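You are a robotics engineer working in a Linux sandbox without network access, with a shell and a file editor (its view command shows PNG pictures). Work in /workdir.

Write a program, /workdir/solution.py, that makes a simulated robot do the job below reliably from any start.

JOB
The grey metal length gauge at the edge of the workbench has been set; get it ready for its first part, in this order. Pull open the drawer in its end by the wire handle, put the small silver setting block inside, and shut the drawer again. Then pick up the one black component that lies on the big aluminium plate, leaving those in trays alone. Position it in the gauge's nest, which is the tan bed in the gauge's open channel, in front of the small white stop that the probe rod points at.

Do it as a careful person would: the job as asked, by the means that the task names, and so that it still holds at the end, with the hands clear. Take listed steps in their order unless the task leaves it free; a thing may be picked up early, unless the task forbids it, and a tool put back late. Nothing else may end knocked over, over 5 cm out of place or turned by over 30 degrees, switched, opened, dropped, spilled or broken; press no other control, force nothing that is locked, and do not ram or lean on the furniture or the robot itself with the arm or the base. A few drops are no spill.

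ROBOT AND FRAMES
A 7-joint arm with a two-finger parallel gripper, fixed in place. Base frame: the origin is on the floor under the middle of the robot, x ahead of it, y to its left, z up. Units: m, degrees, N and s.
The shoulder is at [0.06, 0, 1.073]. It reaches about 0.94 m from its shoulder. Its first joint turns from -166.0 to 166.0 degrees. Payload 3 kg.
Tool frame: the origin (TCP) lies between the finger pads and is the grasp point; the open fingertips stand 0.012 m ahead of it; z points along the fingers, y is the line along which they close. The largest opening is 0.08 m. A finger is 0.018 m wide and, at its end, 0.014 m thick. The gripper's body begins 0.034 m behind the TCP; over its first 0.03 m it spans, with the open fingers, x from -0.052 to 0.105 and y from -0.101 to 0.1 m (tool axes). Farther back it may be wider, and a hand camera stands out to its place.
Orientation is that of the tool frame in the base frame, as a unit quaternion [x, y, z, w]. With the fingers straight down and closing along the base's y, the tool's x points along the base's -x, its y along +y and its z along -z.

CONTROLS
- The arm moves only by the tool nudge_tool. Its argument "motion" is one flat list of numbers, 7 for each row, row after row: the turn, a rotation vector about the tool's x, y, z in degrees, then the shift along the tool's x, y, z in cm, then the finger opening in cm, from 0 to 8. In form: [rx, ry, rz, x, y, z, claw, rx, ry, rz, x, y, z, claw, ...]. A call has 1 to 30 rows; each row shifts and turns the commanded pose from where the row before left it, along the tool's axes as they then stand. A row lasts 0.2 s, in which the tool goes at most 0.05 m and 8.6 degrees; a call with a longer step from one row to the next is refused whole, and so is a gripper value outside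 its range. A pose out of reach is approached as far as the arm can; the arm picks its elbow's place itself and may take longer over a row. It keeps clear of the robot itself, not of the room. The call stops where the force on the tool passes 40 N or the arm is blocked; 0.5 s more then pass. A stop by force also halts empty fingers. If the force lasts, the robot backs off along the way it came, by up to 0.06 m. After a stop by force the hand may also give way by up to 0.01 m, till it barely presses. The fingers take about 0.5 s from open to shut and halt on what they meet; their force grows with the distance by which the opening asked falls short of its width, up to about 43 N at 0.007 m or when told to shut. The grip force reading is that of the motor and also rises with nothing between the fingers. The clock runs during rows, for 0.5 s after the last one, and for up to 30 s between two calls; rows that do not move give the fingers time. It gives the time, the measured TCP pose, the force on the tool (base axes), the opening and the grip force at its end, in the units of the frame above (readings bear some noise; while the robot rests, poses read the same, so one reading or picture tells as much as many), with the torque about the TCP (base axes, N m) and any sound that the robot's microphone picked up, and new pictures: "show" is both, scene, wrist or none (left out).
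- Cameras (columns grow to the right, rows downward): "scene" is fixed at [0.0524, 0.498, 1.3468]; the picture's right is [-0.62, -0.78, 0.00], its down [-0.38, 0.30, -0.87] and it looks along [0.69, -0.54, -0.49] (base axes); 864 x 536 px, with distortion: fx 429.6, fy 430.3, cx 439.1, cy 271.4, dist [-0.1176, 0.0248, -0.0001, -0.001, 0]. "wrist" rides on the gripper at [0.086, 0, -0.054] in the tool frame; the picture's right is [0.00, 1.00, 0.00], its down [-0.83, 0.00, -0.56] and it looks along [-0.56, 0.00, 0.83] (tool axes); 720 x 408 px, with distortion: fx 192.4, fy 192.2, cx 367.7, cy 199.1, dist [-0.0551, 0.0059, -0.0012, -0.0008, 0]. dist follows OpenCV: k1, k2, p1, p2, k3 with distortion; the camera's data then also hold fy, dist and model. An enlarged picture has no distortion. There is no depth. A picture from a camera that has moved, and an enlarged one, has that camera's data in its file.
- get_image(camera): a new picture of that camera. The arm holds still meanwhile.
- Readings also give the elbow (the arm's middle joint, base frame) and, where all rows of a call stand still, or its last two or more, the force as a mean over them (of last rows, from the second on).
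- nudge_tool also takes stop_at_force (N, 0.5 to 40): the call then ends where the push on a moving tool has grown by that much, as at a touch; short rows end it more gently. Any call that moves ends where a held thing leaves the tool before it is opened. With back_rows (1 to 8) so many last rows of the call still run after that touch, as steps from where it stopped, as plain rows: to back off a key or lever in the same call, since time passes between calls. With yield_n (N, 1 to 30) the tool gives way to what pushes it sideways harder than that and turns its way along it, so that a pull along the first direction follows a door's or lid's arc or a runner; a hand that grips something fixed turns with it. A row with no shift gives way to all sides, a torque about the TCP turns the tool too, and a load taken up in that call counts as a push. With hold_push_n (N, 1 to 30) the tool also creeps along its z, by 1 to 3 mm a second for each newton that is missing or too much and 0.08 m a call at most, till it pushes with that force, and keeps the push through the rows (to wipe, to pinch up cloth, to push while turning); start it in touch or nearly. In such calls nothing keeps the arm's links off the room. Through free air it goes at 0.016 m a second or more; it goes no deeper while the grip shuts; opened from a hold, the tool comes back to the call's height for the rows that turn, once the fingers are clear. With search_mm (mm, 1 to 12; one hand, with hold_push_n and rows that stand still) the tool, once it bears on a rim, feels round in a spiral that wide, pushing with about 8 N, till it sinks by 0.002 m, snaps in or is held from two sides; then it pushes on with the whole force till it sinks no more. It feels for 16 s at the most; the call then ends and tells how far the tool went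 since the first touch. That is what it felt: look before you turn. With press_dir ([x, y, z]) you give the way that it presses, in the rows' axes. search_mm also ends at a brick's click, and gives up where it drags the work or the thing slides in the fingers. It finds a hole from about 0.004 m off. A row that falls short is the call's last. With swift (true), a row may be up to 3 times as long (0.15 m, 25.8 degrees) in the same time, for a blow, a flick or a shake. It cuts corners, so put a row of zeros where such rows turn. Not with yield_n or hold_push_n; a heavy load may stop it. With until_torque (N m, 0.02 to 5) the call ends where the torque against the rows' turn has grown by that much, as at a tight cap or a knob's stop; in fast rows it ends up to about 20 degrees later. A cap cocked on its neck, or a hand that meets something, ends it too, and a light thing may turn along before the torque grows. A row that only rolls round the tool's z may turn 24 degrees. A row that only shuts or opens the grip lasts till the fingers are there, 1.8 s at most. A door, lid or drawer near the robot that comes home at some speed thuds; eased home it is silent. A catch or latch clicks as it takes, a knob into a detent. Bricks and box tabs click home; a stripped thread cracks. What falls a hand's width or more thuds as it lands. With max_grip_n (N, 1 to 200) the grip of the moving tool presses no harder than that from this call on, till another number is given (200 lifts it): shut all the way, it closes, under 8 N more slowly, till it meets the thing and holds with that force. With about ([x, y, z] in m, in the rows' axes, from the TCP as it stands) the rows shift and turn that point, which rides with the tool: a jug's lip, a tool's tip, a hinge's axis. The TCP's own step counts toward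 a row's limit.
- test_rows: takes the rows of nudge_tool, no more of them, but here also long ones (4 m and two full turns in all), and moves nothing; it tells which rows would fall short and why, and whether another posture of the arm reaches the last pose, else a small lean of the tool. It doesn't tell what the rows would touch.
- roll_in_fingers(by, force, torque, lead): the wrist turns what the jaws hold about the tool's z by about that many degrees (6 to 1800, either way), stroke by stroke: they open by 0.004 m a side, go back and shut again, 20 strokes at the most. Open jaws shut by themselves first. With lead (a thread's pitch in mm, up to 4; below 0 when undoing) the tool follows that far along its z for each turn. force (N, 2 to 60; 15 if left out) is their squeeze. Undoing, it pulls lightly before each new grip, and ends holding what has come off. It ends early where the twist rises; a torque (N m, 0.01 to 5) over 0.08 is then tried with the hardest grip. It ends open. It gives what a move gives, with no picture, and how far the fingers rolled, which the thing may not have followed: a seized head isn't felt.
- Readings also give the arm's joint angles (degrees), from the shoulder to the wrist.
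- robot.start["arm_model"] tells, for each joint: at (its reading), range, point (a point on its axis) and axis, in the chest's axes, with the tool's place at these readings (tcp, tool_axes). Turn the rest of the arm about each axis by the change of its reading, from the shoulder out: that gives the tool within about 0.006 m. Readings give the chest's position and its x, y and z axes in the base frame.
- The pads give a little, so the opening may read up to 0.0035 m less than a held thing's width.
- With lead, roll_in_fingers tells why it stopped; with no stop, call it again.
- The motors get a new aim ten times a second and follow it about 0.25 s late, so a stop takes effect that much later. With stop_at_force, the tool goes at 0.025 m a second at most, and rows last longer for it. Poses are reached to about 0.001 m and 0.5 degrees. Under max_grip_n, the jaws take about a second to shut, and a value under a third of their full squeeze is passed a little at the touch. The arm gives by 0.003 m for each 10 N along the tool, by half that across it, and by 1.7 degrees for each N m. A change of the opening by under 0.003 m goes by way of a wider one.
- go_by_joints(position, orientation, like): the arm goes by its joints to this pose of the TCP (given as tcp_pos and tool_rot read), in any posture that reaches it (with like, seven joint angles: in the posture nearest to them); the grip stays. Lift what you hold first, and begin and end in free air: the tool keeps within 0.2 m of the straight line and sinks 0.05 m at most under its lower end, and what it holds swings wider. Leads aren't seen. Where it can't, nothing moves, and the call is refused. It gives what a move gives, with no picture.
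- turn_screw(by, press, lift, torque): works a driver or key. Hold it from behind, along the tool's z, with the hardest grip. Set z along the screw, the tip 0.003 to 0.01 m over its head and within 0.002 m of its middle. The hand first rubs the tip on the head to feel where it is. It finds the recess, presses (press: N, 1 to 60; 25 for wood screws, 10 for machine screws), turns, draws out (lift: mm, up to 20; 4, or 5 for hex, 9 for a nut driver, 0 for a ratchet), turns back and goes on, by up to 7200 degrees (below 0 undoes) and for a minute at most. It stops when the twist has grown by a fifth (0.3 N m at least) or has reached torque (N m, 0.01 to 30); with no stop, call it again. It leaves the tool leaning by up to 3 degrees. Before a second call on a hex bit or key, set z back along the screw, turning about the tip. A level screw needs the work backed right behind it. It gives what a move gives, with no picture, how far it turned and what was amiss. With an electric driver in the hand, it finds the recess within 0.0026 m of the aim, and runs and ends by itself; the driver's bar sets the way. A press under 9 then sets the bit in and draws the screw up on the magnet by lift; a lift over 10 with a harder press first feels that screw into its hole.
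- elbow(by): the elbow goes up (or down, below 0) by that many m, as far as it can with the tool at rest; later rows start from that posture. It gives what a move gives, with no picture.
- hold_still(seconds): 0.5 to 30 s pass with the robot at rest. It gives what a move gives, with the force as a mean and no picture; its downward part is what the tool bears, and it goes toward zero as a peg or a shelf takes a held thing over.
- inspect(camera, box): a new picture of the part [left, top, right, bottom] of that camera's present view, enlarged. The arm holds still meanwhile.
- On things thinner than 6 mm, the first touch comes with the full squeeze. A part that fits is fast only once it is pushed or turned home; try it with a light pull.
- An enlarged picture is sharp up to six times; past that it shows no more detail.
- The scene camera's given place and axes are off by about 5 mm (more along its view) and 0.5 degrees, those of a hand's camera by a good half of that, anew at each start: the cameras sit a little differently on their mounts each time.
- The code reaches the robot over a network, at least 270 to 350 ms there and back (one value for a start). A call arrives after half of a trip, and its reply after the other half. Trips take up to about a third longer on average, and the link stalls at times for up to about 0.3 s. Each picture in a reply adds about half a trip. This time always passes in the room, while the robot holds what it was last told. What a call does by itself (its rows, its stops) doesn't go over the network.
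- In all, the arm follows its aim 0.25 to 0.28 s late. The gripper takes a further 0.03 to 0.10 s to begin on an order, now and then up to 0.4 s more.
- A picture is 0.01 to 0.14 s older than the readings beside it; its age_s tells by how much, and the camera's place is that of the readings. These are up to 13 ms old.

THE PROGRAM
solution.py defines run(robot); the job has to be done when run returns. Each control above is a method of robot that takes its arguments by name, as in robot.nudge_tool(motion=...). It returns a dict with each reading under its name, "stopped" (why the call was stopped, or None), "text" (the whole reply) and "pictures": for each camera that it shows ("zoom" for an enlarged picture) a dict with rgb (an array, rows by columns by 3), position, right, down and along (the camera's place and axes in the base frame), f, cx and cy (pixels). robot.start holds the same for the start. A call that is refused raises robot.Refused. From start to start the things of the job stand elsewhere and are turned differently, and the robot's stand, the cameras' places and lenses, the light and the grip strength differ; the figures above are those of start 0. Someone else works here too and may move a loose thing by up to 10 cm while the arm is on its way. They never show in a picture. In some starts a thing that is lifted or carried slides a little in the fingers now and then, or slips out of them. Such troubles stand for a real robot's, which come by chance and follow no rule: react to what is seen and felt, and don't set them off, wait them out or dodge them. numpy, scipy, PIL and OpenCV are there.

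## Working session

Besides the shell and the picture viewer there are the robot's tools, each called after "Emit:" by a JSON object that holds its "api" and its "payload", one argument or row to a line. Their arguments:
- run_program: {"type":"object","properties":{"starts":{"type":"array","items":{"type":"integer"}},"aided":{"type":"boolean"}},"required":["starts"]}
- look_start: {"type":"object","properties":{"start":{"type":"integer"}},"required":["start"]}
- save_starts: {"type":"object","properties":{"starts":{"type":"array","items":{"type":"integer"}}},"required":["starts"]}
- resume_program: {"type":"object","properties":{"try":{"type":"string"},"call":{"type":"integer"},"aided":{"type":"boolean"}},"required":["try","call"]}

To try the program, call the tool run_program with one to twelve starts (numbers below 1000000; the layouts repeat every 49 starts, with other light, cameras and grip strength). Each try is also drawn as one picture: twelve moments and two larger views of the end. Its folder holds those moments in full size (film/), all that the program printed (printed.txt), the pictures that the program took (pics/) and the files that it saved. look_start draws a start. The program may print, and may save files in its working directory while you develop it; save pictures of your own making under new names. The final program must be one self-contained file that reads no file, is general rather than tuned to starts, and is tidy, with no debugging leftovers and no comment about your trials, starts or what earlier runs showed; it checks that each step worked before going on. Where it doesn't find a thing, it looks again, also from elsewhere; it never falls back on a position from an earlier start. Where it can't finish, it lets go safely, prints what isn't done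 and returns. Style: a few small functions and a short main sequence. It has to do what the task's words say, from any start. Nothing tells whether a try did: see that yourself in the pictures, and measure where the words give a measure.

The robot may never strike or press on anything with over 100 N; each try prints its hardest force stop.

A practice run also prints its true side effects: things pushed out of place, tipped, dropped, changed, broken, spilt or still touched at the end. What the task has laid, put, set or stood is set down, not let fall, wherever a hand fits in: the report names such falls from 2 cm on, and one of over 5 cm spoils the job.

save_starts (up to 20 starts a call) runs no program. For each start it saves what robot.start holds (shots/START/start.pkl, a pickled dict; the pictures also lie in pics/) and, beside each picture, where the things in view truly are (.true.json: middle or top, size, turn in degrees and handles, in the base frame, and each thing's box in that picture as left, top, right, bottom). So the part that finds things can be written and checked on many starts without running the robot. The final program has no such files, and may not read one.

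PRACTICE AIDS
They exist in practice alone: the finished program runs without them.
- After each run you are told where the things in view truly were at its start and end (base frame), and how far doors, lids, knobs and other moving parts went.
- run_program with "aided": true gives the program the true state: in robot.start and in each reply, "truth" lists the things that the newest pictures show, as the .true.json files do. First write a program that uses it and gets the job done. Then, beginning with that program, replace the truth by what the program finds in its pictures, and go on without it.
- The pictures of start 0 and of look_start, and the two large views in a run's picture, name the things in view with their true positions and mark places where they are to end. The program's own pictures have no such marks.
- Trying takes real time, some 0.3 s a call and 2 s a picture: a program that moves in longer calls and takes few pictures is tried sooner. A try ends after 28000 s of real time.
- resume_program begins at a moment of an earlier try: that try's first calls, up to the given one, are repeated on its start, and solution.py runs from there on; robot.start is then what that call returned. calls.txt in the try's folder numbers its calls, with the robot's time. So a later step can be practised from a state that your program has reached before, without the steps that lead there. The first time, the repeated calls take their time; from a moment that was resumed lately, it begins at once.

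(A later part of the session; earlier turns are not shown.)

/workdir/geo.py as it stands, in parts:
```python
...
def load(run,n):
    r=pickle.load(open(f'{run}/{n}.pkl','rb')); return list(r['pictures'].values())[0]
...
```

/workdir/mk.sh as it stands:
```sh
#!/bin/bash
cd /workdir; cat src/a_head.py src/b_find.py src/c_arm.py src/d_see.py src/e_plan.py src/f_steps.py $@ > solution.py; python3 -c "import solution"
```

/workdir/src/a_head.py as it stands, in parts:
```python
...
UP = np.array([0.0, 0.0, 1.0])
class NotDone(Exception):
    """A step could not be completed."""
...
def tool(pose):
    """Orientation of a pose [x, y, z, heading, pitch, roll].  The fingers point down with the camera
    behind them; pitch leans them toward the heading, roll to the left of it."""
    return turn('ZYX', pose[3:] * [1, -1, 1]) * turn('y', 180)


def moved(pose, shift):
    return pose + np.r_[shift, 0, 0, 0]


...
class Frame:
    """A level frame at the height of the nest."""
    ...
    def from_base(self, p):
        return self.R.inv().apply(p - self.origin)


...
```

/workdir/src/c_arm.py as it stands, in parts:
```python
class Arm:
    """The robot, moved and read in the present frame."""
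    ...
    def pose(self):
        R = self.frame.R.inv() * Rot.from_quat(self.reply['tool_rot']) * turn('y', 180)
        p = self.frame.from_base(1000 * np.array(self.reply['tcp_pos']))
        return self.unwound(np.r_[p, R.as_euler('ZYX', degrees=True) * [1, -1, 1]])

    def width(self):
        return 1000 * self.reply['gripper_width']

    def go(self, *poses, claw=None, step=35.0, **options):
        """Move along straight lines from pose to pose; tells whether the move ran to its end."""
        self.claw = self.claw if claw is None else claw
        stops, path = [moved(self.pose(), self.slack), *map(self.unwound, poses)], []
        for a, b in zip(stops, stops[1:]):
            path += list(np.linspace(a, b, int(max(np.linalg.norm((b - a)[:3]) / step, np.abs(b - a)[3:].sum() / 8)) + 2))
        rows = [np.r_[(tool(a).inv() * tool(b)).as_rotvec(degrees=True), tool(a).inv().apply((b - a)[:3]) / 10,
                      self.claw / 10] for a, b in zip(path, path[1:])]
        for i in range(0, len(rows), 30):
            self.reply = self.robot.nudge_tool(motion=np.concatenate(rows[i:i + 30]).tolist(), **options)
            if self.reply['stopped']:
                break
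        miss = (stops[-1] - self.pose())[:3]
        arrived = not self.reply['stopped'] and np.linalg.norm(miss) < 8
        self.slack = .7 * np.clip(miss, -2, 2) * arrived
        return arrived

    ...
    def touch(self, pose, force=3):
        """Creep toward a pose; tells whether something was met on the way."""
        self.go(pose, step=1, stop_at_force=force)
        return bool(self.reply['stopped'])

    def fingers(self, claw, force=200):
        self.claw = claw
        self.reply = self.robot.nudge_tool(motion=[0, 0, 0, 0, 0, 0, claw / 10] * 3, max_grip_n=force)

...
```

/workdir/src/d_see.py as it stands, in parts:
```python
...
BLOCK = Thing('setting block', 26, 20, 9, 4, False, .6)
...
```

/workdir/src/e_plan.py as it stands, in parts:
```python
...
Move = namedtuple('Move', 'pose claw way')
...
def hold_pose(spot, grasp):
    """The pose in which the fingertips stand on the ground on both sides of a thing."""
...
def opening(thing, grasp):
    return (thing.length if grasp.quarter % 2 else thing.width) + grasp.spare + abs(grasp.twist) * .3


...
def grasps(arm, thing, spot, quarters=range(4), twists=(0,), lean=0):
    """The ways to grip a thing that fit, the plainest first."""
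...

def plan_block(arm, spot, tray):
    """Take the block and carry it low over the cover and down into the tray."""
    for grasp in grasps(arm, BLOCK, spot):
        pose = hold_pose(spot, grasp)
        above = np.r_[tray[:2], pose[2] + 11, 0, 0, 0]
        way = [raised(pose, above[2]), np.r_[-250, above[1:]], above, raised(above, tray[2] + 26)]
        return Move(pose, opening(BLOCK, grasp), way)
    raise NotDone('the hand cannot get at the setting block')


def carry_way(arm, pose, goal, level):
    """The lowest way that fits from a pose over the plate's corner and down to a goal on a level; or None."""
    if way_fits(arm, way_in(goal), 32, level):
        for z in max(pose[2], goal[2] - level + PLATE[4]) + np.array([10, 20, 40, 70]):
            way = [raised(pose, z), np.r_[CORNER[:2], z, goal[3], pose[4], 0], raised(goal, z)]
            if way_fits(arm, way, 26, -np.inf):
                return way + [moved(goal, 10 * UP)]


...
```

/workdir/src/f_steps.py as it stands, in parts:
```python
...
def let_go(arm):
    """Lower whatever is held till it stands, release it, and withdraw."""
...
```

View /workdir/v/a.png

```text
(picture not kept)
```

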